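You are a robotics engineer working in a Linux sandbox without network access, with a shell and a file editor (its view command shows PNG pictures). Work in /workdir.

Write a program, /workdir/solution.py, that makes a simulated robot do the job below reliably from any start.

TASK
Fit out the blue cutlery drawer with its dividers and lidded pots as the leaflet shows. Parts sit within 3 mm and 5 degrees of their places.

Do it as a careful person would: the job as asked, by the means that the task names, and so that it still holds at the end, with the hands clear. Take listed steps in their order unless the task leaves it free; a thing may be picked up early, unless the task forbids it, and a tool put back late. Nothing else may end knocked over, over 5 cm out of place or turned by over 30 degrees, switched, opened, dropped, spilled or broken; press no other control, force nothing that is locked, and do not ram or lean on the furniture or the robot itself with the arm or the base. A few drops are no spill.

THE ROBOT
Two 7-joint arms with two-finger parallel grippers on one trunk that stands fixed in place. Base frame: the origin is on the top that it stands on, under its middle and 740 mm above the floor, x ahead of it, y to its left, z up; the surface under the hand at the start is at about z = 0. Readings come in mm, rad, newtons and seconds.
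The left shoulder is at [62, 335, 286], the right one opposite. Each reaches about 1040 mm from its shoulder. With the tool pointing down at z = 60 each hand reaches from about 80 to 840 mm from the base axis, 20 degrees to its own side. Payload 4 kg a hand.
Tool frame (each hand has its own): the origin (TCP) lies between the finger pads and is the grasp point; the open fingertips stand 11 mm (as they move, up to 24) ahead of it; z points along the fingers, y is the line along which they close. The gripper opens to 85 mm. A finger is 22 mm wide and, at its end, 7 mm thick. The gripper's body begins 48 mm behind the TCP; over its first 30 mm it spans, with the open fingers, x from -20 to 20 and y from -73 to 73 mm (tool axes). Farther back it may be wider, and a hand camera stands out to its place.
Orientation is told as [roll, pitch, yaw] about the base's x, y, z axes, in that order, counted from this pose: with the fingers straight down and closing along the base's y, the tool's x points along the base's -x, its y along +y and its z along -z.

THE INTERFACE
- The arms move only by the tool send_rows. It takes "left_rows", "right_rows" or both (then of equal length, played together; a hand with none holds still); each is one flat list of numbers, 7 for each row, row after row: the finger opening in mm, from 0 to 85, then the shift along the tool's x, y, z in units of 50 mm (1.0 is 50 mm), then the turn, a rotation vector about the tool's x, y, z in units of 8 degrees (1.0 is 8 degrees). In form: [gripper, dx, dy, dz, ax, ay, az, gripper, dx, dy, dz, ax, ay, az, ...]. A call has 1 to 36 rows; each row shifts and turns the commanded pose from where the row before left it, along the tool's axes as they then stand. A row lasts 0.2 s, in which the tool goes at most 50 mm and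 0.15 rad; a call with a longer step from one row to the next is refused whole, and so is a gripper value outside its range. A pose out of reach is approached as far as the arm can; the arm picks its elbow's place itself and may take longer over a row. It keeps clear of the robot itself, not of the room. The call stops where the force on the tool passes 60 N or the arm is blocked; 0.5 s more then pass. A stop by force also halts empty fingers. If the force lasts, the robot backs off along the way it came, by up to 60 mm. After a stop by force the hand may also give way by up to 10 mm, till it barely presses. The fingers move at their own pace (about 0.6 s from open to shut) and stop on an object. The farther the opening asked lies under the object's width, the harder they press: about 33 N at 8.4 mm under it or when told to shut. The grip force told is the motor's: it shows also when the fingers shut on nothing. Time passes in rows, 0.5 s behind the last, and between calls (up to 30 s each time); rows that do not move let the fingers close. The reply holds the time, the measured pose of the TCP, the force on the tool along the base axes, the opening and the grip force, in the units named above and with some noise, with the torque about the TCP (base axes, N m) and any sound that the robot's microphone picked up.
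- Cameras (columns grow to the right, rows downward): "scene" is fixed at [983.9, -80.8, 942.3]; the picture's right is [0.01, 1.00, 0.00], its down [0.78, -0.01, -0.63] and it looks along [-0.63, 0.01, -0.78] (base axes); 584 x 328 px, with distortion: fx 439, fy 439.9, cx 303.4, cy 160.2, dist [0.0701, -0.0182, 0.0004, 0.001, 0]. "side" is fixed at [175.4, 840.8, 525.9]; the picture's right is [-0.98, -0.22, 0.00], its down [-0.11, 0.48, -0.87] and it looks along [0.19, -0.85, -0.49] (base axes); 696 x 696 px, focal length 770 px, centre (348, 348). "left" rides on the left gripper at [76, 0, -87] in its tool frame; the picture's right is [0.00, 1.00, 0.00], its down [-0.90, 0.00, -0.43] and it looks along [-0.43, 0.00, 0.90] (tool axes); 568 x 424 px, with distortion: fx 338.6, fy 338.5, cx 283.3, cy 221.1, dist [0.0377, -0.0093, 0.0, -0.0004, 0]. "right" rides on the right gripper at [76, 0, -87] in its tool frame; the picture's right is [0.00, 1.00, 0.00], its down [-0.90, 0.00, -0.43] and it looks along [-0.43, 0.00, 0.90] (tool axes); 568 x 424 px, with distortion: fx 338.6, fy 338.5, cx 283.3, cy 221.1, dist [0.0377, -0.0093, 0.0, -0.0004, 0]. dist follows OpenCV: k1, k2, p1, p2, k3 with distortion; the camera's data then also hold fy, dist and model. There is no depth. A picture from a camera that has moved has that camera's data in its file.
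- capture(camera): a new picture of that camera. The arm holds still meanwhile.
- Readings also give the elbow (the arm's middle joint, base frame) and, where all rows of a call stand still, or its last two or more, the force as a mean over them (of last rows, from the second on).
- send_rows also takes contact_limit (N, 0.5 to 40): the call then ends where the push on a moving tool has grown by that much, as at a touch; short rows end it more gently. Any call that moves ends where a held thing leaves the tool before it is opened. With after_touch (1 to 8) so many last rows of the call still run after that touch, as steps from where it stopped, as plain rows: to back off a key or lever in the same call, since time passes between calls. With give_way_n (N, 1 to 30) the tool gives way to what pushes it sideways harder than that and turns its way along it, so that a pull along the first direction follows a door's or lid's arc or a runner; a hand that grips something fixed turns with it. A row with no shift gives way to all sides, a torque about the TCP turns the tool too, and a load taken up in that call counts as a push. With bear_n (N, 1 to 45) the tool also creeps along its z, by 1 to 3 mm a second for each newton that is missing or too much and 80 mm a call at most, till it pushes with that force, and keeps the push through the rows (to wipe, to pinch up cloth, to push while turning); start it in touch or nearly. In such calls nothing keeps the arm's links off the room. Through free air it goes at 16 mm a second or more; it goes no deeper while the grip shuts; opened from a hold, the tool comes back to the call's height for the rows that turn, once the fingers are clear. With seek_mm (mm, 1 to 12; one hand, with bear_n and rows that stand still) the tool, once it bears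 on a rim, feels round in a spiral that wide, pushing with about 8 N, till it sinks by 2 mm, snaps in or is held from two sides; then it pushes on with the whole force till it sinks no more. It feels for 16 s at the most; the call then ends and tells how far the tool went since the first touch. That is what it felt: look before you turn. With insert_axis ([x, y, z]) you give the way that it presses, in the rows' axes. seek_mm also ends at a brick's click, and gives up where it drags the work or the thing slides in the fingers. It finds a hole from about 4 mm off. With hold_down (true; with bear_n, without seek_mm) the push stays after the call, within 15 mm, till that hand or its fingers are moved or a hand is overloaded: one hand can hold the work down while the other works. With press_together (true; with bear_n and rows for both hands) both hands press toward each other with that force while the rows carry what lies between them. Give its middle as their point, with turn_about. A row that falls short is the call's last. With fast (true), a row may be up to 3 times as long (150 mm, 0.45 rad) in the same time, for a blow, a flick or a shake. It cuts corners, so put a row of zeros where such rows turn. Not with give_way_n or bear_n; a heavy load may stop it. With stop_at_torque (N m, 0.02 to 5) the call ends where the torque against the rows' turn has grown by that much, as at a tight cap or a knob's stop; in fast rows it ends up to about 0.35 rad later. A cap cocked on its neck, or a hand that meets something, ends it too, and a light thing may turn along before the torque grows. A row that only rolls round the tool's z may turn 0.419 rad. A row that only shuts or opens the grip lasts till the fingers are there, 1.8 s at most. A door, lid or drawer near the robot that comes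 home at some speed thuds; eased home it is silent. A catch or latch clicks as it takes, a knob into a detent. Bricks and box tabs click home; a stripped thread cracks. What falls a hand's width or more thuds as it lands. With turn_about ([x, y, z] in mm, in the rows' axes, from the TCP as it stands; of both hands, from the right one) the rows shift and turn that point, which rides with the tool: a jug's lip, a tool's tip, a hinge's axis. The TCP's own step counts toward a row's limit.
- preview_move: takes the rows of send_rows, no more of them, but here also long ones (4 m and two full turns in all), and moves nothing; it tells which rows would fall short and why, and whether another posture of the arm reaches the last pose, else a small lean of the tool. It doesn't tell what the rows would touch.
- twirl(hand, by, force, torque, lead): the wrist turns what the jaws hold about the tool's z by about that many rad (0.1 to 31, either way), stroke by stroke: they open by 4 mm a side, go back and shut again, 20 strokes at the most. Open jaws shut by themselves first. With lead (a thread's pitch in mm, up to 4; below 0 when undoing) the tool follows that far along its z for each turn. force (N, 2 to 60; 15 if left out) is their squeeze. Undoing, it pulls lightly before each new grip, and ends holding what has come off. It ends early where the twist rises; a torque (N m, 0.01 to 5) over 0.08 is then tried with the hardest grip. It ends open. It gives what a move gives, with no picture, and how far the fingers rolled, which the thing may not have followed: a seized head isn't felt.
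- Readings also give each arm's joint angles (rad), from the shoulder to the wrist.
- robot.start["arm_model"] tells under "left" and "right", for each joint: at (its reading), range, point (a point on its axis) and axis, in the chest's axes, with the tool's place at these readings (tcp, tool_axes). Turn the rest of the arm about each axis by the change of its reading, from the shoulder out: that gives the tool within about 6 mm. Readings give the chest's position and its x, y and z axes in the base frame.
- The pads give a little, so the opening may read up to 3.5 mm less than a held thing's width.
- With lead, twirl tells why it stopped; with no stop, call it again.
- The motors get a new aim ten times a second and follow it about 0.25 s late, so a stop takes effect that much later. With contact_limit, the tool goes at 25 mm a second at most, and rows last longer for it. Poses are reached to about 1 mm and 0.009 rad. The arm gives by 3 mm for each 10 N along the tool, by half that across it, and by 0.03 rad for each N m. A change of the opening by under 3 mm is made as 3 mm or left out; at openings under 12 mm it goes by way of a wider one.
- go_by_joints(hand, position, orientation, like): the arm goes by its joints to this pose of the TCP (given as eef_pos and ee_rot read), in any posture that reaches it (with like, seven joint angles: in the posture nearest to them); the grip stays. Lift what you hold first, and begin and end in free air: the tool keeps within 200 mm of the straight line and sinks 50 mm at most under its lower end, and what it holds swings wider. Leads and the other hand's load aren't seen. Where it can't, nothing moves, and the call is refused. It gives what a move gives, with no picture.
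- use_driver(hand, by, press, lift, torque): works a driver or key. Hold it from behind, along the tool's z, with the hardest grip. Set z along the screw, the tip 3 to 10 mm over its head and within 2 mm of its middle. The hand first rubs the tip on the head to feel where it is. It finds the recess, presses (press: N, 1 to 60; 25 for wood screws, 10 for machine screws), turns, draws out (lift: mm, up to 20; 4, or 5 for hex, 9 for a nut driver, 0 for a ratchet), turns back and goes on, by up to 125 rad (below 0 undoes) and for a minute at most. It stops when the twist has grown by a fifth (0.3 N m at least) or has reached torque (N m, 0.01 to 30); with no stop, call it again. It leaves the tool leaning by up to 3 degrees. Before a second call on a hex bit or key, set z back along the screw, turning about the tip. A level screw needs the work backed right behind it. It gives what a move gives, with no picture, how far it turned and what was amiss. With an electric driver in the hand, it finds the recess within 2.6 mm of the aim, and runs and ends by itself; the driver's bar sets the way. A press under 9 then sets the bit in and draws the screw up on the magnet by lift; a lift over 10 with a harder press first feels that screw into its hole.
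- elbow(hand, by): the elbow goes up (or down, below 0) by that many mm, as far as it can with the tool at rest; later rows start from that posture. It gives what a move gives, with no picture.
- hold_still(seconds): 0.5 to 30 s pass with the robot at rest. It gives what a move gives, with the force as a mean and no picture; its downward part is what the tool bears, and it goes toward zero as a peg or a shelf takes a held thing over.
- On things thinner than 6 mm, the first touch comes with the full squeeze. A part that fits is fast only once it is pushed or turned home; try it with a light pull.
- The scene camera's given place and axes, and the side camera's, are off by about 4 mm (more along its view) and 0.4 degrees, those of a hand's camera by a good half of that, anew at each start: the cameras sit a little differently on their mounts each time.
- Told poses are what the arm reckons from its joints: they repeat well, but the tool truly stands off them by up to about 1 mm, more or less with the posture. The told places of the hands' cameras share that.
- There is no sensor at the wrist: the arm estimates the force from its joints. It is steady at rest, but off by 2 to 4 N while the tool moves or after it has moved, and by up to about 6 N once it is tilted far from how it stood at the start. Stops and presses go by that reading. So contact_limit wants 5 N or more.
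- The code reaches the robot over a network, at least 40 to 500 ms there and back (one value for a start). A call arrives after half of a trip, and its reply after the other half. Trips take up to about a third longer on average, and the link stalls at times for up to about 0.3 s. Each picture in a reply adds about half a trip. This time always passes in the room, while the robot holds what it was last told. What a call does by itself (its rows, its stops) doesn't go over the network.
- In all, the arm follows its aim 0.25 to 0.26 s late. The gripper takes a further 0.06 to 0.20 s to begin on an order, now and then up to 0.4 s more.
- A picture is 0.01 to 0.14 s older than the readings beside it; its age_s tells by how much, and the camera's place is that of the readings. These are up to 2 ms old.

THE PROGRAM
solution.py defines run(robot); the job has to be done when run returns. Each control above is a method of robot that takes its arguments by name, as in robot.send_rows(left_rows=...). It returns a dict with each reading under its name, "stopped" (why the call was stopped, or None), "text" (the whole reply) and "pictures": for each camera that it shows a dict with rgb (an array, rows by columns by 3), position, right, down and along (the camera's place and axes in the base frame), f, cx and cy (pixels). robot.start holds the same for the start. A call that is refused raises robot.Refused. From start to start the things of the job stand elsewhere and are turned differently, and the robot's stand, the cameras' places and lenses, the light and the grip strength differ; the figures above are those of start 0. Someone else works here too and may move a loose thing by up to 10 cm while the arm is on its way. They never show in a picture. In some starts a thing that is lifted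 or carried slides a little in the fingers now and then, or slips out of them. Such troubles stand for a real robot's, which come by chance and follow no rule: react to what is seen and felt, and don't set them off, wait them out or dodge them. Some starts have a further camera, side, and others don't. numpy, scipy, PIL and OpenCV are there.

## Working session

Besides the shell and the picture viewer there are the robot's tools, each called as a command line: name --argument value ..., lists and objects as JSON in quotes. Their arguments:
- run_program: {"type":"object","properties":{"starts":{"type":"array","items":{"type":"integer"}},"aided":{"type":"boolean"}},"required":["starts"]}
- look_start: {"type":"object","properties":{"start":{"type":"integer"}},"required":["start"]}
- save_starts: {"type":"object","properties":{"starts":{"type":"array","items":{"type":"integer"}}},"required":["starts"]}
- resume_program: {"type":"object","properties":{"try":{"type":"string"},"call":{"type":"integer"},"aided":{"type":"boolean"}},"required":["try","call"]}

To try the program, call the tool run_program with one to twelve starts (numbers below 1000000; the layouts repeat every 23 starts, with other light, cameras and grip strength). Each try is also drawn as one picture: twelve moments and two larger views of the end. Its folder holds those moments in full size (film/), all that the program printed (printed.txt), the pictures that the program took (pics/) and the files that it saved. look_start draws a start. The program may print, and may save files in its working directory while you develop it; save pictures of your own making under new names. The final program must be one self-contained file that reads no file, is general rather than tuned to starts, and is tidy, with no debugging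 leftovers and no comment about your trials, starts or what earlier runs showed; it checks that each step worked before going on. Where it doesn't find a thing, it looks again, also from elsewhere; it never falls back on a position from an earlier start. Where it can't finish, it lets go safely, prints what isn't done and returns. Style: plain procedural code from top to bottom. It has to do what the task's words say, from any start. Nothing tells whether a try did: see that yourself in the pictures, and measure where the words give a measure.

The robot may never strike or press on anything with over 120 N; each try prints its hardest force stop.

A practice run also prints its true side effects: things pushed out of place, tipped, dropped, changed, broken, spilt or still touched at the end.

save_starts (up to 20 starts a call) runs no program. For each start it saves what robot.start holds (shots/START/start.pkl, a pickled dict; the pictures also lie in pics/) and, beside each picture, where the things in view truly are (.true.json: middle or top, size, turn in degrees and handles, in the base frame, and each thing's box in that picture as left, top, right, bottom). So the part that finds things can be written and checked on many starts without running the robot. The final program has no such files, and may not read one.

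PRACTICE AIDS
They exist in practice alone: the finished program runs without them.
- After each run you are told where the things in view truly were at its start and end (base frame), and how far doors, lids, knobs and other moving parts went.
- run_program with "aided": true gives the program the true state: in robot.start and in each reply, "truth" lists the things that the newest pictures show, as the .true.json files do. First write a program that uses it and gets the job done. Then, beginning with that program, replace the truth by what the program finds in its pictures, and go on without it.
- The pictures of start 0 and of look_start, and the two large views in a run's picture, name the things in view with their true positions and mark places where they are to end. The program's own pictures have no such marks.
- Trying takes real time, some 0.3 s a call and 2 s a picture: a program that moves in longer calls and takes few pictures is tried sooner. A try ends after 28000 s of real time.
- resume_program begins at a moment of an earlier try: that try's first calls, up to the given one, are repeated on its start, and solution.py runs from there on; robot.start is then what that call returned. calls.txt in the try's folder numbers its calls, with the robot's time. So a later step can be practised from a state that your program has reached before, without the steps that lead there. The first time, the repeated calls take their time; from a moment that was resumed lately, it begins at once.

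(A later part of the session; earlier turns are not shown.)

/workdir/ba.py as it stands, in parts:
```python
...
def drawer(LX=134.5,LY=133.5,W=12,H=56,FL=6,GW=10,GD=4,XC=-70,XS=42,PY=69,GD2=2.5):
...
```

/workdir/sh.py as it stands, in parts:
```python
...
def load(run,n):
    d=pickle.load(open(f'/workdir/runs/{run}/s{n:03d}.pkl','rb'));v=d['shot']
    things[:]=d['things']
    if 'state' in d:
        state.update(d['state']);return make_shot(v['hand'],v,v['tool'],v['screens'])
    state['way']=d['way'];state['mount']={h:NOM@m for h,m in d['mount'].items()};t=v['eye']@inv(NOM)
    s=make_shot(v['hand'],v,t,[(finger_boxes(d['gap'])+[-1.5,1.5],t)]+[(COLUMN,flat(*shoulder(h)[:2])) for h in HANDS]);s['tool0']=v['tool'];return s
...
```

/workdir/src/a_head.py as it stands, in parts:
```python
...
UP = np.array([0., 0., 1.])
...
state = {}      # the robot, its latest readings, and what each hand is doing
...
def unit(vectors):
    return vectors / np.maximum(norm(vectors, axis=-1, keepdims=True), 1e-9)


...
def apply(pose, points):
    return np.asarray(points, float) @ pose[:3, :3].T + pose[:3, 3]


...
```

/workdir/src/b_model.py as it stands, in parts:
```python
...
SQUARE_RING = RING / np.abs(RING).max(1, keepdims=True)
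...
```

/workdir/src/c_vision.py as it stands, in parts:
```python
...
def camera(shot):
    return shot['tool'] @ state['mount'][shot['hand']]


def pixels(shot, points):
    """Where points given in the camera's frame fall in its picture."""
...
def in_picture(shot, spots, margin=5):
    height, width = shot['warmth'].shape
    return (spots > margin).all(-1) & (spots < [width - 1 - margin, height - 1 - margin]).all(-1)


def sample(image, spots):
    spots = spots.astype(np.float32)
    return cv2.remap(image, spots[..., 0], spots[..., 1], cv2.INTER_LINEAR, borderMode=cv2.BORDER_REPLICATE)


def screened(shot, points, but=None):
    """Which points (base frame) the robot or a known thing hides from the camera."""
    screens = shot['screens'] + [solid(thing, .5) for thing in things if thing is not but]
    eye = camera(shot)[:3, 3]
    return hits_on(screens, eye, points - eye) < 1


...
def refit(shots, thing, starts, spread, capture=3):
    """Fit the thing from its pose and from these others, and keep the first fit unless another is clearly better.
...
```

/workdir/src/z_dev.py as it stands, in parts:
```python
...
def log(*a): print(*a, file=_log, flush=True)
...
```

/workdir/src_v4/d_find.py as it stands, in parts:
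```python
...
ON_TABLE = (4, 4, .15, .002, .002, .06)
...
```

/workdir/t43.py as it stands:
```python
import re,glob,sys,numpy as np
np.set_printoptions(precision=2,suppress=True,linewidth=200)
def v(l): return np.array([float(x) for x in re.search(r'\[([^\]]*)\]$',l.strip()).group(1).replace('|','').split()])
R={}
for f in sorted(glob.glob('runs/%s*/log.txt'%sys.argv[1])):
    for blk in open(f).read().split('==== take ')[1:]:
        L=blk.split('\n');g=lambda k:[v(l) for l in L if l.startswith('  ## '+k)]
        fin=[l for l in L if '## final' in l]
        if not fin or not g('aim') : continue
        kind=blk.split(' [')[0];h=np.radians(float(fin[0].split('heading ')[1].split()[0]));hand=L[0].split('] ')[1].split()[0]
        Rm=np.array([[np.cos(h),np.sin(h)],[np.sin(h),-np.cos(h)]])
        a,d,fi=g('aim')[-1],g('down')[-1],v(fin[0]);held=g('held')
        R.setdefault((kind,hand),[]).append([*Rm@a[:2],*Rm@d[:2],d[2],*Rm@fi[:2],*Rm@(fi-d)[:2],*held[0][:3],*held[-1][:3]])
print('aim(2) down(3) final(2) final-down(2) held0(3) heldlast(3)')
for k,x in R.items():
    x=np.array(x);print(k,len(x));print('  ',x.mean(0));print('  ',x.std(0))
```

View /workdir/pics/a.png

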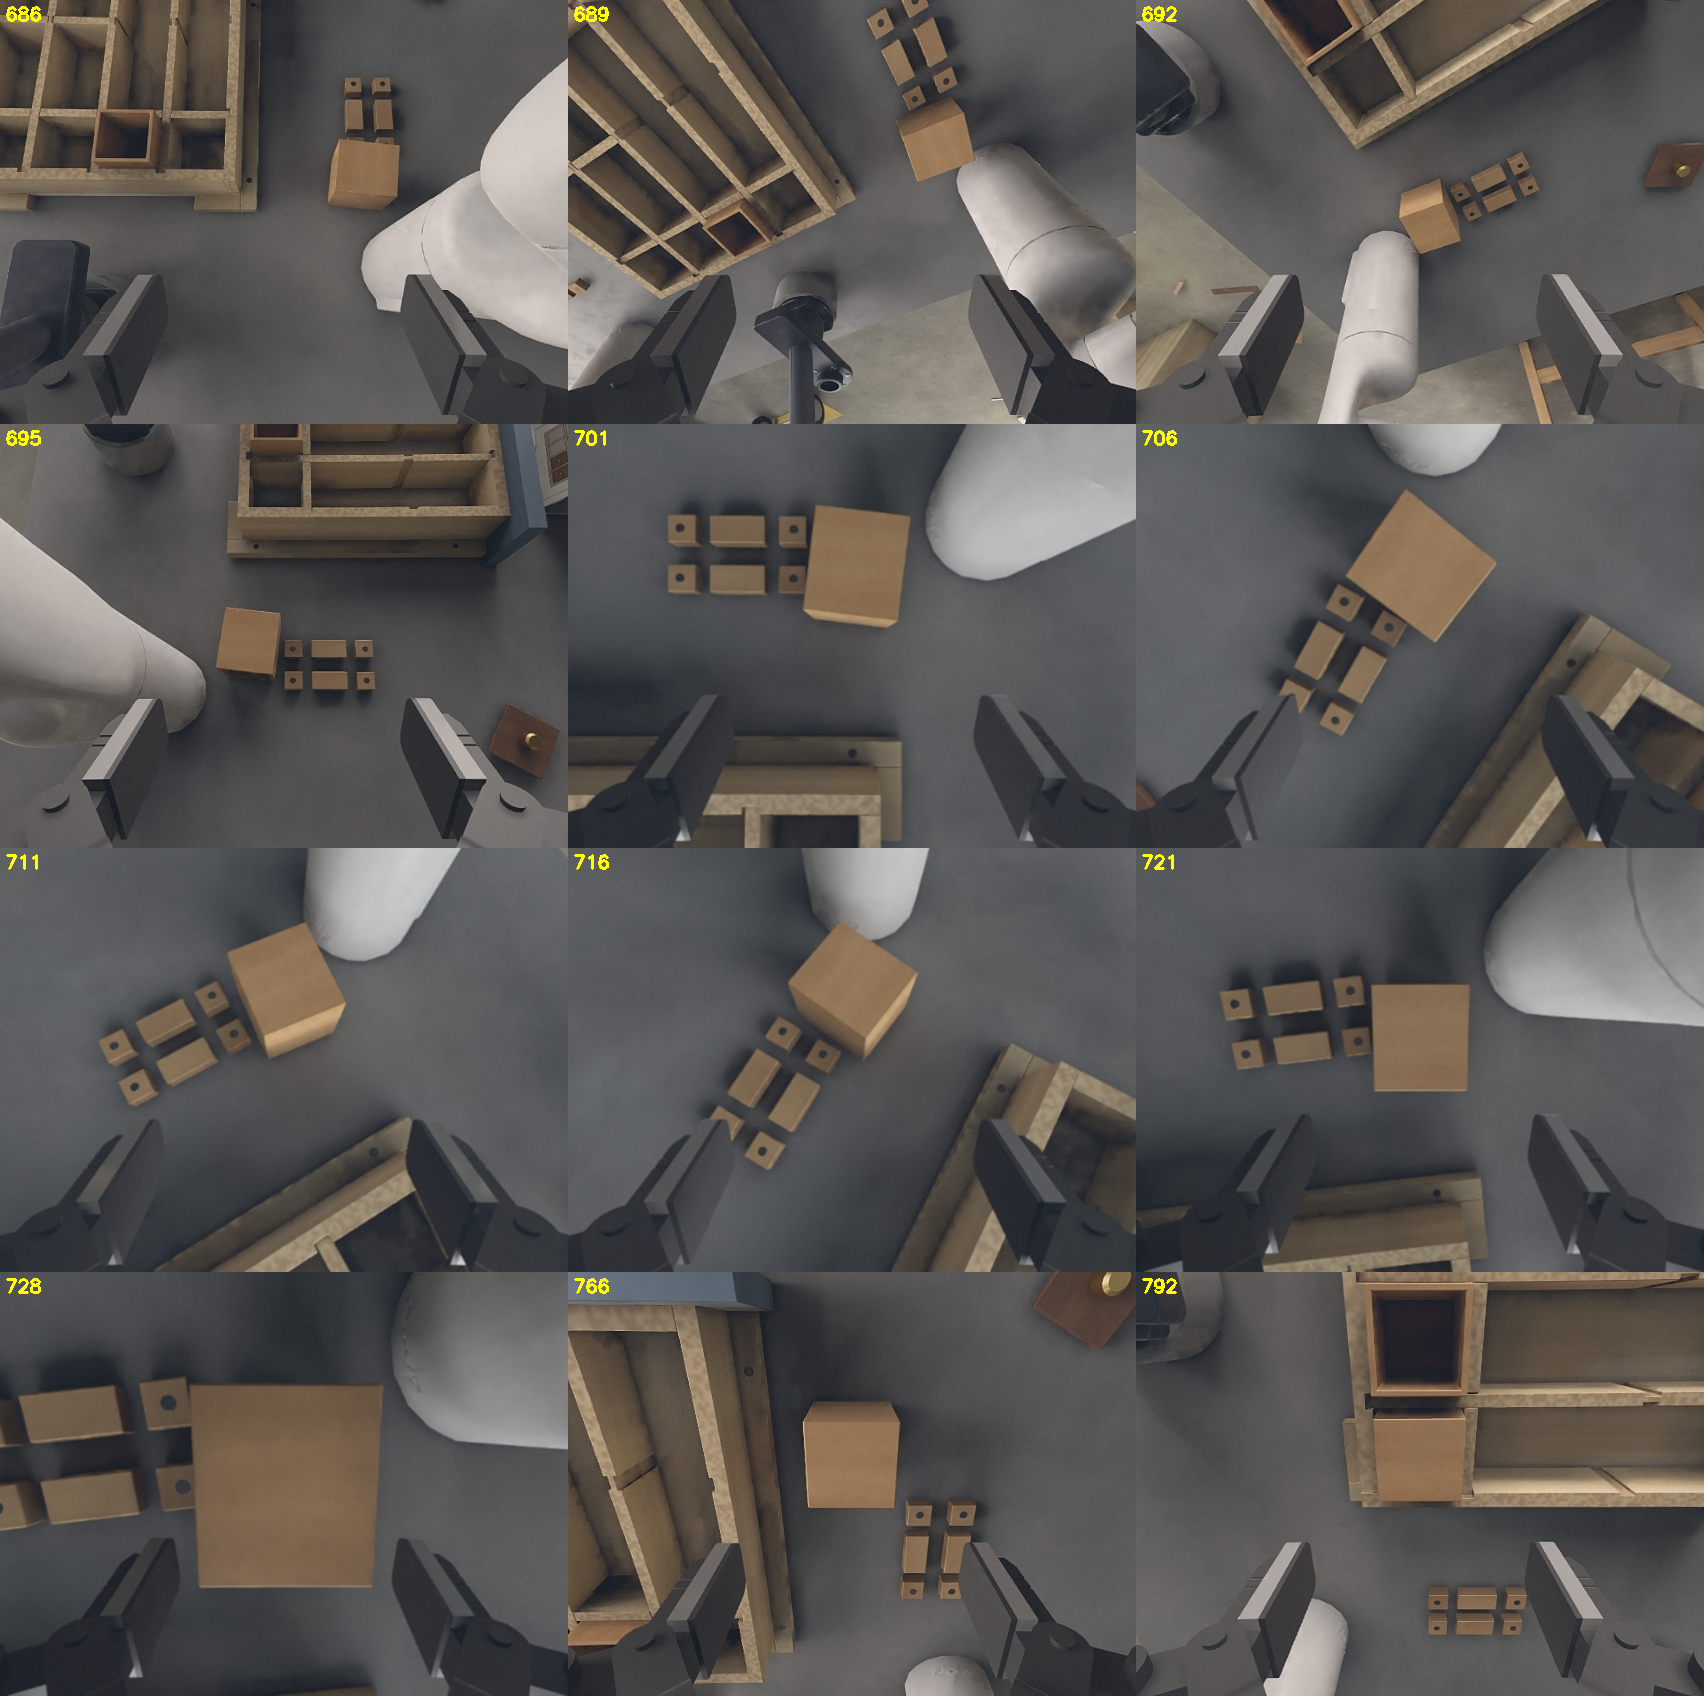

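```bash
cd /workdir; for f in runs/0{16,17,18,19,20,21,24}_*/log.txt; do grep -A1 "## final" $f | grep TRUE | grep -vE "'tilt': [0-3]," | sed "s|^|$f|; s/'size': \[[^]]*\], //" | cut -c1-200; done; echo; grep -h -A1 "## final" runs/024*/log.txt | grep -c TRUE; for r in 124 125 126 127 128 129 130 131; do echo == $r; grep -E "INJ|!!!!|==== plan" runs/024_start$r/log.txt | sed -E "s/array//g; s/  */ /g; s/==== plan ([0-9.]+s) ([a-z ]+) call ([0-9]+).*(None\]|\)\]) (False|\[).*/plan \2 \3 \4/" | cut -c1-70 | head -16 | tr '\n' ';'; echo; done
```

```text
runs/024_start127/log.txt  ## TRUE {'name': 'beech pot', 'centre': [186.0, -105.0, 41.0], 'yaw': 0.0, 'tilt': 180, 'foot_top_z': [9.0, 73.0]} mine [ 185.53 -105.2    40.  ] x [ 0.01 -1.    0.  ] up [0

79
== 124
#### INJECTED DROP long divider [359.7 209.9 58.1];!!!! TROUBLE the long divider could not be lifted call 137;#### INJECTED DROP short divider [ 269. -401.9 74.1];!!!! TROUBLE the short divider could not be lifted call 352;#### INJECTED DROP pot [ 189.9 -468.1 150.8];!!!! TROUBLE the pot could not be lifted call 481;#### INJECTED DROP lid [ 371. -452.2 134.3];!!!! TROUBLE the hand was stopped on its way call 612;
== 125
#### INJECTED DROP pot [ 329.5 -358.4 167.4];!!!! TROUBLE the hand was stopped on its way call 364;plan pot 399 None];!!!! TROUBLE the pot is not where it was call 437;
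== 126
#### INJECTED DROP cross divider [323.5 170.5 134.8];!!!! TROUBLE the hand was stopped on its way call 101;plan cross divider 137 )];!!!! TROUBLE the hand was stopped on its way call 356;!!!! TROUBLE the hand was stopped on its way call 561;plan lid 596 )];!!!! TROUBLE the lid is not down in its place call 676;plan lid 710 None];#### INJECTED DROP lid [ 239.6 -205.8 130.3];!!!! TROUBLE the lid has slipped out of the fingers call 796;
== 127
#### INJECTED DROP cross divider [305.4 422.5 135.6];!!!! TROUBLE the hand was stopped on its way call 99;plan cross divider 134 )];#### INJECTED DROP long divider [296.1 169.8 135.1];!!!! TROUBLE the hand was stopped on its way call 309;==== plan 4.8s long divider call 344 None None None;plan long divider 387 )];!!!! TROUBLE the short divider does not go in call 540;#### INJECTED DROP pot [ 194.9 -194.3 169.1];!!!! TROUBLE the hand was stopped on its way call 680;plan pot 716 )];#### INJECTED DROP lid [ 345. -206.6 133.5];!!!! TROUBLE the hand was stopped on its way call 849;!!!! TROUBLE the lid is not down in its place call 923;plan lid 958 None];!!!! TROUBLE the lid is not down in its place call 1019;
== 128
#### INJECTED DROP long divider [305.8 244.7 134.7];!!!! TROUBLE the hand was stopped on its way call 177;==== plan 5.3s long divider call 212 None None None;plan long divider 253 )];#### INJECTED DROP short divider [304.4 -86.2 139.1];!!!! TROUBLE the hand was stopped on its way call 406;==== plan 6.7s short divider call 443 None None None;==== plan 6.0s short divider call 486 None None None;==== plan 6.6s short divider call 529 None None None;==== plan 6.9s short divider call 572 None None None;plan short divider 615 )];#### INJECTED DROP lid [ 126.1 -422.4 57.7];!!!! TROUBLE the lid could not be lifted call 864;
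== 129
#### INJECTED DROP long divider [341. -38.3 135.3];!!!! TROUBLE the hand was stopped on its way call 178;plan long divider 211 None];#### INJECTED DROP short divider [ 348.6 -173.4 138.9];!!!! TROUBLE the hand was stopped on its way call 338;plan short divider 373 None];#### INJECTED DROP pot [ 412.9 -342.1 168.5];!!!! TROUBLE the hand was stopped on its way call 489;plan pot 524 )];#### INJECTED DROP pot [ 219.1 -243.8 170.4];!!!! TROUBLE the hand was stopped on its way call 622;!!!! TROUBLE the pot could not be lifted call 678;!!!! TROUBLE the hand was stopped on its way call 806;plan lid 841 None];!!!! TROUBLE the hand was stopped on its way call 858;plan lid 893 )];
== 130
#### INJECTED DROP lid [184.8 -35.8 129. ];!!!! TROUBLE the lid has slipped out of the fingers call 403;
== 131
#### INJECTED DROP pot [235.2 -85.3 164.1];!!!! TROUBLE the pot has slipped out of the fingers call 329;
```

```bash
cd /workdir; cat > t47.py <<'EOF'
from sh import *
import re
def ratio(s,th):
    view=inv(camera(s))@th['pose'];out=[]
    for half in(15,26.5):
        P=SQUARE_RING*half+64.2*UP;sp=pixels(s,apply(view,P));seen=in_picture(s,sp)&~screened(s,apply(th['pose'],P),th)
        out.append(np.median(sample(s['image'],sp[None,seen])[0,:,0]) if seen.sum()>3 else np.nan)
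    return out[0]/out[1],unit(inv(view)[:3,3]-64*UP)[2]
R=[]
for f in sorted(glob.glob('runs/02[234]*/log.txt')):
    run=f.split('/')[1];o=[]
    for blk in open(f).read().split('==== take ')[1:]:
        if not blk.startswith('pot') or '## final' not in blk: continue
        for n in re.findall(r'(\d+) look \w+\n(?:  ## drawer.*\n)?  ## confirm',blk):
            s=load(run,int(n));th=state['part'];refit([s],th,(),ON_TABLE);o.append(ratio(s,th))
    th=None
    o=np.array(o);print(run,'max ratio %.2f min cos %.2f'%(np.nanmax(o[:,0]),o[:,1].min()),np.sort(o[:,0])[-4:],np.isnan(o[:,0]).sum())
EOF
python t47.py
```

```text
022_start100 max ratio 0.36 min cos 0.77 [0.3  0.3  0.31 0.36] 0
022_start101 max ratio 0.36 min cos 0.62 [0.3  0.33 0.33 0.36] 0
022_start102 max ratio 0.35 min cos 0.77 [0.32 0.32 0.32 0.35] 0
022_start103 max ratio 0.48 min cos 0.69 [0.35 0.37 0.48 0.48] 0
022_start104 max ratio 0.47 min cos 0.64 [0.33 0.36 0.37 0.47] 0
022_start105 max ratio 0.91 min cos 0.42 [0.3  0.32 0.34 0.91] 0
022_start106 max ratio 0.33 min cos 0.79 [0.31 0.32 0.32 0.33] 0
022_start107 max ratio 0.54 min cos 0.77 [0.34 0.34 0.39 0.54] 0
022_start108 max ratio 0.33 min cos 0.76 [0.31 0.31 0.31 0.33] 0
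022_start109 max ratio 0.32 min cos 0.78 [0.29 0.3  0.3  0.32] 0
022_start110 max ratio 0.36 min cos 0.79 [0.33 0.34 0.34 0.36] 0
022_start111 max ratio 0.32 min cos 0.77 [0.3  0.3  0.3  0.32] 0
023_start112 max ratio 0.33 min cos 0.78 [0.31 0.31 0.33 0.33] 0
023_start113 max ratio 0.33 min cos 0.77 [0.3  0.3  0.33 0.33] 0
023_start114 max ratio 0.31 min cos 0.78 [0.3  0.31 0.31 0.31] 0
023_start115 max ratio 0.34 min cos 0.77 [0.33 0.33 0.34 0.34] 0
023_start116 max ratio 0.33 min cos 0.78 [0.31 0.31 0.33 0.33] 0
023_start117 max ratio 0.32 min cos 0.77 [0.3  0.31 0.31 0.32] 0
023_start118 max ratio 0.38 min cos 0.64 [0.33 0.35 0.36 0.38] 0
023_start119 max ratio 0.31 min cos 0.75 [0.3  0.3  0.31 0.31] 0
023_start120 max ratio 0.35 min cos 0.47 [0.31 0.32 0.32 0.35] 0
023_start121 max ratio 0.32 min cos 0.78 [0.29 0.31 0.31 0.32] 0
023_start122 max ratio 0.37 min cos 0.66 [0.31 0.34 0.34 0.37] 0
023_start123 max ratio 0.35 min cos 0.77 [0.32 0.32 0.33 0.35] 0
024_start124 max ratio 0.43 min cos 0.58 [0.33 0.34 0.35 0.43] 0
024_start125 max ratio 0.32 min cos 0.78 [0.3  0.31 0.31 0.32] 0
024_start126 max ratio 0.40 min cos 0.68 [0.32 0.32 0.35 0.4 ] 0
024_start127 max ratio 1.02 min cos 0.78 [0.33 0.95 1.02 1.02] 0
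024_start128 max ratio 0.94 min cos 0.42 [0.36 0.38 0.38 0.94] 0
024_start129 max ratio 0.31 min cos 0.78 [0.28 0.29 0.31 0.31] 0
024_start130 max ratio 0.37 min cos 0.80 [0.3  0.3  0.31 0.37] 0
024_start131 max ratio 0.36 min cos 0.78 [0.3  0.34 0.35 0.36] 0
```

```bash
cd /workdir; python t43.py 024 | grep -A2 -E "'(pot|lid)'"; for r in 124 125 126 128 129 130 131; do echo == $r; awk '/==== take pot/{p=1} p' runs/024_start$r/log.txt | grep -E "## (aim|down|final|press)|seek_mm" | grep -B4 final | sed -E "s/^[0-9]+ .*seek_mm.*/SEEK/; s/ +## //; s/\| [^]]*\]//; s/heading /h/; s/ 0.00 $//" | tr '\n' ' ' | sed -E 's/(final [a-z]+ h[-0-9]+ \[[-0-9. ]+)/\1\n/g' | sed -E 's/.*(aim .*)/\1/'; done
```

```text
('pot', 'right') 13
   [ 0.12  0.15 -0.06 -0.15  0.75 -0.62  0.08 -0.56  0.23 -0.01  0.15 -0.27 -0.02  0.1  -0.76]
   [0.32 0.29 0.49 0.42 0.25 0.79 0.49 0.41 0.3  0.35 0.38 0.3  0.33 0.37 1.66]
('lid', 'right') 13
   [-0.25  0.27  0.18  0.26  0.28 -0.4   0.23 -0.58 -0.03 -0.06  0.23  0.17  0.25  0.17 -0.14]
   [0.45 0.56 1.1  0.47 0.57 0.94 0.62 0.39 0.39 0.47 0.33 0.31 0.55 0.39 1.04]
--
('pot', 'left') 2
   [ 0.46  0.08  0.81 -0.15  1.02 -0.04  0.09 -0.85  0.24 -0.35 -0.49 -0.61 -0.27 -0.62 -0.61]
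   [0.03 0.52 0.11 0.34 0.08 0.12 0.26 0.01 0.08 0.46 0.09 0.62 0.56 0.23 0.62]
== 124
aim [0.16 0.27 56.12  down [-0.04 0.12 0.12  final pot h90 [-0.26 -1.02 
aim [-0.07 0.66 55.90  down [-0.80 -0.34 0.90  final pot h90 [-0.24 -1.48 
aim [-0.50 -1.56 11.70  down [-0.02 -1.23 0.40  final lid h22 [-0.30 -1.12 
aim [0.22 -0.75 11.70  down [0.32 -0.65 0.40  final lid h23 [-0.27 -1.14 
== 125
aim [-0.42 0.11 56.14  down [-0.62 -0.09 0.64  final pot h90 [-0.90 -0.21 
aim [-0.03 0.16 55.97  down [0.37 0.16 0.97  final pot h90 [0.37 -0.09 
aim [-0.81 -0.73 11.66  down [-0.39 -0.27 -0.04  final lid h67 [-0.39 -1.15 
aim [0.23 -0.13 11.68  down [0.53 0.07 0.58  final lid h24 [-0.04 -0.17 
== 126
aim [0.22 0.55 56.19  down [-0.13 0.05 0.89  press True  final pot h90 [0.04 -0.59 
aim [0.45 -0.39 56.05  down [0.45 0.91 1.05  final pot h90 [0.39 0.71 -- 
aim [0.12 0.15 11.78  down [-0.18 0.40 0.28  final lid h68 [-1.20 0.25 
down [0.27 0.13 24.15  press True  final lid h-68 [-0.11 1.25 
== 128
aim [-0.20 -0.03 55.96  down [0.27 0.35 0.66  final pot h90 [0.98 0.30 
aim [0.31 0.31 56.09  down [-0.32 -0.59 0.49  final pot h90 [-0.20 -1.60 
aim [0.45 0.22 11.68  down [0.75 0.22 0.18  final lid h66 [0.60 -0.15 
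aim [0.07 -1.20 11.81  down [0.24 -0.63 -0.19  final lid h23 [-0.73 -0.34 
== 129
aim [-0.60 -0.47 56.64  down [-0.20 -0.91 0.94  final pot h-91 [-0.35 -0.07 
aim [0.44 -0.43 56.21  down [0.49 -0.70 1.10  final pot h-90 [0.17 0.16 
aim [0.18 0.01 11.74  down [0.20 0.44 1.64  press True  final lid h22 [-1.06 -0.14 -- 
aim [0.14 0.06 12.65  SEEK down [1.08 3.23 1.14  final lid h68 [0.92 2.07 
== 130
aim [0.25 0.09 56.28  down [0.35 0.65 0.69  final pot h89 [0.77 0.67 
aim [-0.12 0.00 56.59  down [-0.72 -0.57 0.79  final pot h90 [-0.40 -1.32 
down [0.58 -0.34 24.45  press True  final lid h68 [0.68 0.87 
aim [-0.67 -0.32 11.84  down [-0.10 0.05 0.24  final lid h67 [-0.20 -0.61 
== 131
down [-0.29 -0.06 82.74  press True  final pot h-0 [-0.77 -0.98 
aim [0.42 -0.19 56.24  down [-0.26 -0.65 1.14  final pot h90 [0.33 -1.41 
aim [-0.45 -0.09 12.36  SEEK down [-0.20 -1.91 -0.45  final lid h67 [-0.28 -1.96 
aim [0.74 -0.53 11.50  down [0.64 -0.33 -0.40  final lid h66 [1.25 -0.48 
```

```bash
cd /workdir && ls && wc -l src/*.py && cat src/c_vision.py && cat t47.py
```

```text
__pycache__
ba.py
base.py
build.sh
cam.py
cases.pkl
dev_survey.py
ed.py
ev.sh
kin.py
lay.py
lf.py
mon.py
off.py
ov.py
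pics
plan.py
rect.py
runs
sh.py
shots
solution.py
src
src_v1
src_v2
src_v3
src_v4
start0
sv.py
t1.py
t10.py
t11.py
t12.py
t13.py
t14.py
t15.py
t16.py
t17.py
t18.py
t19.py
t2.py
t20.py
t21.py
t22.py
t23.py
t24.py
t25.py
t26.py
t27.py
t28.py
t29.py
t3.py
t30.py
t31.py
t32.py
t33.py
t34.py
t35.py
t36.py
t37.py
t38.py
t39.py
t4.py
t40.py
t41.py
t42.py
t43.py
t44.py
t45.py
t46.py
t47.py
t5.py
t6.py
t7.py
t8.py
t8b.py
t9.py
vis.py
  172 src/a_head.py
  131 src/b_model.py
  243 src/c_vision.py
   31 src/d_find.py
  170 src/d_hunt.py
  184 src/e_arm.py
  107 src/f_plan.py
   84 src/g_look.py
  175 src/k_hand.py
  268 src/m_rescue.py
  146 src/r_run.py
  160 src/z_dev.py
 1871 total
# ------------------------------------------------------------------ seeing

COLUMN = np.array([[(-42., 42), (-42, 42), (0, 340)]])
ON_PLATE = np.vstack([SQUARE_RING * half + (0, 0, z) for half, z in
                      ((14, 10.2), (20, 10.2), (26, 10.2), (28.7, 7.5), (26, 4.8), (19, -.2), (9, -.2))])
ON_KNOB = np.vstack([RING * 3 + (0, 0, 26.2)] + [RING[::3] * 8.2 + (0, 0, z) for z in (17, 21)])
LIGHT_AND_COLOUR = np.float32([[.6, 1.5, .4], [.6, 0, -.8], [.6, -1.5, .4]])


def make_shot(hand, picture, pose, screens):
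    """A picture, with maps of where it shows wood of any kind, the lids' walnut and their knobs' brass."""
    def over_grey(values):
        return np.float32(values - np.percentile(values, 35))

    rgb = picture['rgb'].astype(np.float32)
    rgb *= 100 / max(rgb.mean(), 20)
    red, green, blue = cv2.split(cv2.GaussianBlur(rgb, (0, 0), 1.))
    warmth, yellow = (over_grey((colour - blue) / (red + green + blue + 30)) for colour in (red, green))
    brass = np.clip(np.minimum(warmth - .07, 2 * yellow - .075) / .02, 0, 1)
    smooth = cv2.split(cv2.GaussianBlur(rgb, (0, 0), 1.5))
    red, green, blue = (np.maximum(colour - np.percentile(colour, .1), 0) for colour in smooth)
    redness, purple = (values / (red + green + blue + 25) for values in (red - green, red - 2 * green + blue))
    walnut = np.clip((purple - np.median(purple)) / .02 - .5, 0, 1) * np.clip(over_grey(redness) / .025 - .6, 0, 1)
    return dict(picture, hand=hand, tool=pose, screens=screens,
                image=rgb @ LIGHT_AND_COLOUR, warmth=warmth, walnut=np.float32(walnut), brass=brass)


def camera(shot):
    return shot['tool'] @ state['mount'][shot['hand']]


def pixels(shot, points):
    """Where points given in the camera's frame fall in its picture."""
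    depth = np.maximum(points[..., 2], 1.)
    x, y = np.clip(points[..., 0] / depth, -1.5, 1.5), np.clip(points[..., 1] / depth, -1.5, 1.5)
    k1, k2, p1, p2, k3 = shot.get('dist', np.zeros(5))
    r = x * x + y * y
    swell = 1 + r * (k1 + r * (k2 + r * k3))
    x, y = x * swell + 2 * p1 * x * y + p2 * (r + 2 * x * x), y * swell + p1 * (r + 2 * y * y) + 2 * p2 * x * y
    return np.stack([shot['cx'] + shot['f'] * x, shot['cy'] + shot.get('fy', shot['f']) * y], -1)


def in_picture(shot, spots, margin=5):
    height, width = shot['warmth'].shape
    return (spots > margin).all(-1) & (spots < [width - 1 - margin, height - 1 - margin]).all(-1)


def sample(image, spots):
    spots = spots.astype(np.float32)
    return cv2.remap(image, spots[..., 0], spots[..., 1], cv2.INTER_LINEAR, borderMode=cv2.BORDER_REPLICATE)


def screened(shot, points, but=None):
    """Which points (base frame) the robot or a known thing hides from the camera."""
    screens = shot['screens'] + [solid(thing, .5) for thing in things if thing is not but]
    eye = camera(shot)[:3, 3]
    return hits_on(screens, eye, points - eye) < 1


def edges_in_sight(shot, thing, view):
    """The thing's edge points that the picture shows, when view is its pose in the camera's frame.

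    Gives their numbers, their normals in the picture, whether they lie on the thing's outline,
    and whether another edge runs so close that the two blur into one.
    """
    model = MODELS[thing['kind']]
    points, eye = model['points'], inv(view)[:3, 3]
    ahead = apply(view, points)
    spots = pixels(shot, ahead)
    along = pixels(shot, apply(view, points + model['along'])) - spots
    scale = norm(along, axis=1)
    normals = along[:, ::-1] * [1, -1] / np.maximum(scale, 1e-6)[:, None]
    facing = np.einsum('nkj,nj->nk', model['normals'], eye - points) > 0
    far_sides = pixels(shot, apply(view, points[:, None] + model['faces'])) - spots[:, None]
    widths = np.einsum('nkj,nj->nk', far_sides, normals)
    blurred, outline = (facing & (np.abs(widths) < 3)).any(1), ~facing.all(1)
    seen = (ahead[:, 2] > 20) & in_picture(shot, spots) & facing.any(1) & (outline | ~blurred)
    seen &= scale * ahead[:, 2] / shot['f'] > .25
    seen[seen] = first_hits(model['boxes'], eye, model['probes'][seen] - eye) > 1
    seen[seen] = ~screened(shot, apply(camera(shot), ahead[seen]), thing)
    normals *= np.where(outline, -np.sign((widths * facing).sum(1)), 1)[:, None]
    return np.flatnonzero(seen), normals[seen], outline[seen], blurred[seen]


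def edge_offsets(shot, spots, normals, reach):
    """How far along each normal the clearest near edge lies (px), and how clear it is (0 to 1)."""
    steps = np.arange(-np.ceil(reach) - 2, np.ceil(reach) + 2.01, .5)
    across = spots[:, None] + steps[None, :, None] * normals[:, None]
    along = (normals[:, ::-1] * [1, -1])[:, None]
    profile = sum(sample(shot['image'], across + k * along) for k in range(-2, 3)) / 5
    slope = norm(profile[:, 4:] + profile[:, 3:-1] - profile[:, 1:-3] - profile[:, :-4], axis=2) / 3
    steps = steps[2:-2]
    peaks = (slope[:, 1:-1] >= slope[:, :-2]) & (slope[:, 1:-1] > slope[:, 2:])
    merit = peaks * slope[:, 1:-1] * np.exp(-(steps[1:-1] / reach) ** 2)
    rows, best = np.arange(len(spots)), merit.argmax(1) + 1
    before, peak, after = slope[rows, best - 1], slope[rows, best], slope[rows, best + 1]
    offsets = steps[best] + .25 * (before - after) / np.minimum(before - 2 * peak + after, -1e-6)
    found = merit.max(1) > 0
    return offsets * found, np.clip(peak / 10, 0, 1) ** 2 * found


def fit(shots, thing, spread, pivot=None, capture=3., mount_spread=(0,) * 6):
    """Fit the thing's edges to the pictures, starting from its pose.

    spread tells how unsure that pose is along and about the pivot's axes (the thing's own, if
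    none is given); capture is how far off an edge may be. With mount_spread, the error of the
    camera's mount is fitted too. Gives the pose, and how far the mount must be put right.
    """
    points = MODELS[thing['kind']]['points']
    pivot = thing['pose'] if pivot is None else pivot
    rest = inv(pivot) @ thing['pose']
    spread = np.array([*spread, *mount_spread], float)
    free = np.flatnonzero(spread)
    x = np.zeros(12)

    def view(shot, x):
        change = x * spread
        return inv(camera(shot) @ nudge(change[6:])) @ pivot @ nudge(change[:6]) @ rest

    for share in (1, .7, .45, .3, 0, 0):
        errors, slopes, weights, limits = [], [], [], []
        for shot in shots:
            numbers, normals, outline, blurred = edges_in_sight(shot, thing, view(shot, x))
            if len(numbers) < 6:
                continue
            ahead = apply(view(shot, x), points[numbers])
            spots = pixels(shot, ahead)
            reach = np.clip(share * capture * shot['f'] / np.median(ahead[:, 2]), 2, 30)
            offsets, clear = edge_offsets(shot, spots, normals, reach)
            moved = [pixels(shot, apply(view(shot, x + 1e-3 * np.eye(12)[k]), points[numbers])) for k in free]
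            slopes.append(((np.array(moved) - spots) * normals).sum(2).T / 1e-3)
            errors.append(-offsets)
            weights.append(clear * np.where(blurred, .2, 1) * np.where(outline | (share < .5), 1, .1))
            limits.append(np.full(len(numbers), reach / 3))
        if not errors:
            break
        errors, slopes, weights, limits = map(np.concatenate, (errors, slopes, weights, limits))
        step = np.zeros(len(free))
        for slack in (3, 2, 1, 1, 1, 1):
            trust = weights / (1 + ((errors + slopes @ step) / (slack * limits)) ** 2) ** 2 / .25
            step = -np.linalg.solve(slopes.T * trust @ slopes + np.eye(len(free)), slopes.T * trust @ errors + x[free])
        x[free] += step
    return pivot @ nudge((x * spread)[:6]) @ rest, nudge((x * spread)[6:])


def colour_share(shot, thing, points, colour, if_hidden=1.):
    """What share of these points on the thing shows a colour."""
    view = inv(camera(shot)) @ thing['pose']
    eye, spots = inv(view)[:3, 3], pixels(shot, apply(view, points))
    seen = in_picture(shot, spots) & (first_hits(MODELS[thing['kind']]['boxes'], eye, points - eye) > 1)
    seen &= ~screened(shot, apply(thing['pose'], points), thing)
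    return sample(shot[colour], spots[None, seen]).mean() if seen.sum() > 1 else if_hidden


def likeness(shot, thing):
    """How well the picture bears the thing out (0 to 1), or None if it hardly shows its place."""
    model = MODELS[thing['kind']]
    view = inv(camera(shot)) @ thing['pose']
    numbers, normals, outline, blurred = edges_in_sight(shot, thing, view)
    if outline.sum() < 20:
        return None
    spots = pixels(shot, apply(view, model['points'][numbers]))
    offsets, clear = edge_offsets(shot, spots, normals, 3)
    hits = np.minimum(3 * clear, 1) * np.exp(-(offsets / np.where(blurred, 2, 1.3)) ** 4)
    weights = model['shares'][numbers] * np.where(outline, 1, .3)
    if thing['kind'] == 'lid':
        colour = min(1, colour_share(shot, thing, ON_PLATE, 'walnut') / .85) ** 2
        colour *= min(1, .3 + 1.2 * colour_share(shot, thing, ON_KNOB, 'brass'))
    else:
        colour = min(1, np.mean(sample(shot['warmth'], (spots - 2 * normals)[None, outline]) > .02) / .6)
    return np.average(hits, weights=weights) * colour


def overall_likeness(shots, thing):
    """The mean likeness in the two pictures that show the thing best."""
    values = sorted(value for value in (likeness(shot, thing) for shot in shots) if value is not None)
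    return np.mean(values[-2:]) if values else 0.


def refit(shots, thing, starts, spread, capture=3):
    """Fit the thing from its pose and from these others, and keep the first fit unless another is clearly better.

    Tells how well the pictures bear out the pose that is kept.
    """
    found = []
    for start in [thing['pose'], *starts]:
        thing['pose'] = start
        thing['pose'] = fit(shots, thing, spread, start @ frame(middle_of(thing['kind'])), capture)[0]
        found.append((overall_likeness(shots, thing) - .04 * bool(found), thing['pose']))
    thing['pose'] = max(found, key=lambda pair: pair[0])[1]
    return overall_likeness(shots, thing)


def outline_spots(shots, kind, area, count):
    """Likely poses of a kind within an area (x0, x1, y0, y1).

    The pictures are laid onto the level of the kind's top, where its outline has its true shape.
    """
    model, top = MODELS[kind], KINDS[kind]['top']
    cell = 3. if kind == 'drawer' else 2.
    chosen = (np.abs(model['points'][:, 2] - top) < .5) & (model['normals'][:, :, 2].sum(1) == 1)
    points, along, shares = model['points'][chosen], model['along'][chosen], model['shares'][chosen]
    inward = model['faces'][chosen].sum(1) * [1, 1, 0]
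    inward /= norm(inward, axis=1)[:, None]
    radius = int(norm(points[:, :2], axis=1).max() / cell) + 5
    xs, ys = (np.arange(low - radius * cell, high + radius * cell, cell) for low, high in (area[:2], area[2:]))
    level = np.stack(np.broadcast_arrays(xs[:, None], ys, top), -1)
    layers, views = np.zeros((3, len(xs), len(ys)), np.float32), 0
    for shot in shots:
        spots = pixels(shot, apply(inv(camera(shot)), level))
        eye, coarse = camera(shot)[:3, 3], level[::3, ::3]
        behind = eye + (coarse - eye) * (eye[2] - FLOOR - 1) / (eye[2] - top)
        covered = screened(shot, behind.reshape(-1, 3)).reshape(coarse.shape[:2])
        valid = in_picture(shot, spots) & ~covered.repeat(3, 0).repeat(3, 1)[:len(xs), :len(ys)]
        laid = cv2.GaussianBlur(sample(cv2.GaussianBlur(shot['image'], (0, 0), .8), spots), (0, 0), .6)
        dx, dy = cv2.Sobel(laid, cv2.CV_32F, 0, 1) / 8, cv2.Sobel(laid, cv2.CV_32F, 1, 0) / 8
        power = (dx * dx + dy * dy).sum(2) + 9 ** 2
        layers += valid * np.array([(dy * dy - dx * dx).sum(2) / power, -2 * (dx * dy).sum(2) / power,
                                    np.clip(sample(shot['warmth'], spots) / .04, 0, 1)])
        views = views + valid
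    layers /= np.maximum(views, 1).astype(np.float32)
    best, best_turn = np.zeros(layers.shape[1:]), np.zeros(layers.shape[1:])
    for turn in np.arange(0, 2 * np.pi / max(KINDS[kind]['turns'], 2), min(.08, 1.6 / radius)):
        angles = 2 * (np.arctan2(along[:, 1], along[:, 0]) + turn)
        sums = []
        for layer, where, values in ((0, points, np.cos(angles)), (1, points, np.sin(angles)),
                                     (2, points + 2 * inward, 1), (2, points - 5 * inward, 1)):
            kernel = np.zeros((2 * radius + 1,) * 2, np.float32)
            cells = np.rint(apply(flat(0, 0, turn), where)[:, :2] / cell + radius).astype(int)
            np.add.at(kernel, tuple(cells.T), values * shares)
            sums.append(cv2.filter2D(layers[layer], -1, kernel / shares.sum(), borderType=cv2.BORDER_CONSTANT))
        score = (sums[0] + sums[1]) * sums[2] * (1 - .3 * sums[3])
        best_turn[score > best] = turn
        best = np.maximum(best, score)
    best[:radius] = best[-radius:] = best[:, :radius] = best[:, -radius:] = 0
    poses = []
    while len(poses) < count and best.max() > .12:
        i, j = np.unravel_index(best.argmax(), best.shape)
        poses.append(flat(xs[i], ys[j], best_turn[i, j]))
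        best[(np.abs(apply(inv(poses[-1]), level)[..., :2]) < np.maximum(.6 * points[:, :2].max(0), 7)).all(2)] = 0
    return poses


from sh import *
import re
def ratio(s,th):
    view=inv(camera(s))@th['pose'];out=[]
    for half in(15,26.5):
        P=SQUARE_RING*half+64.2*UP;sp=pixels(s,apply(view,P));seen=in_picture(s,sp)&~screened(s,apply(th['pose'],P),th)
        out.append(np.median(sample(s['image'],sp[None,seen])[0,:,0]) if seen.sum()>3 else np.nan)
    return out[0]/out[1],unit(inv(view)[:3,3]-64*UP)[2]
R=[]
for f in sorted(glob.glob('runs/02[234]*/log.txt')):
    run=f.split('/')[1];o=[]
    for blk in open(f).read().split('==== take ')[1:]:
        if not blk.startswith('pot') or '## final' not in blk: continue
        for n in re.findall(r'(\d+) look \w+\n(?:  ## drawer.*\n)?  ## confirm',blk):
            s=load(run,int(n));th=state['part'];refit([s],th,(),ON_TABLE);o.append(ratio(s,th))
    th=None
    o=np.array(o);print(run,'max ratio %.2f min cos %.2f'%(np.nanmax(o[:,0]),o[:,1].min()),np.sort(o[:,0])[-4:],np.isnan(o[:,0]).sum())
```

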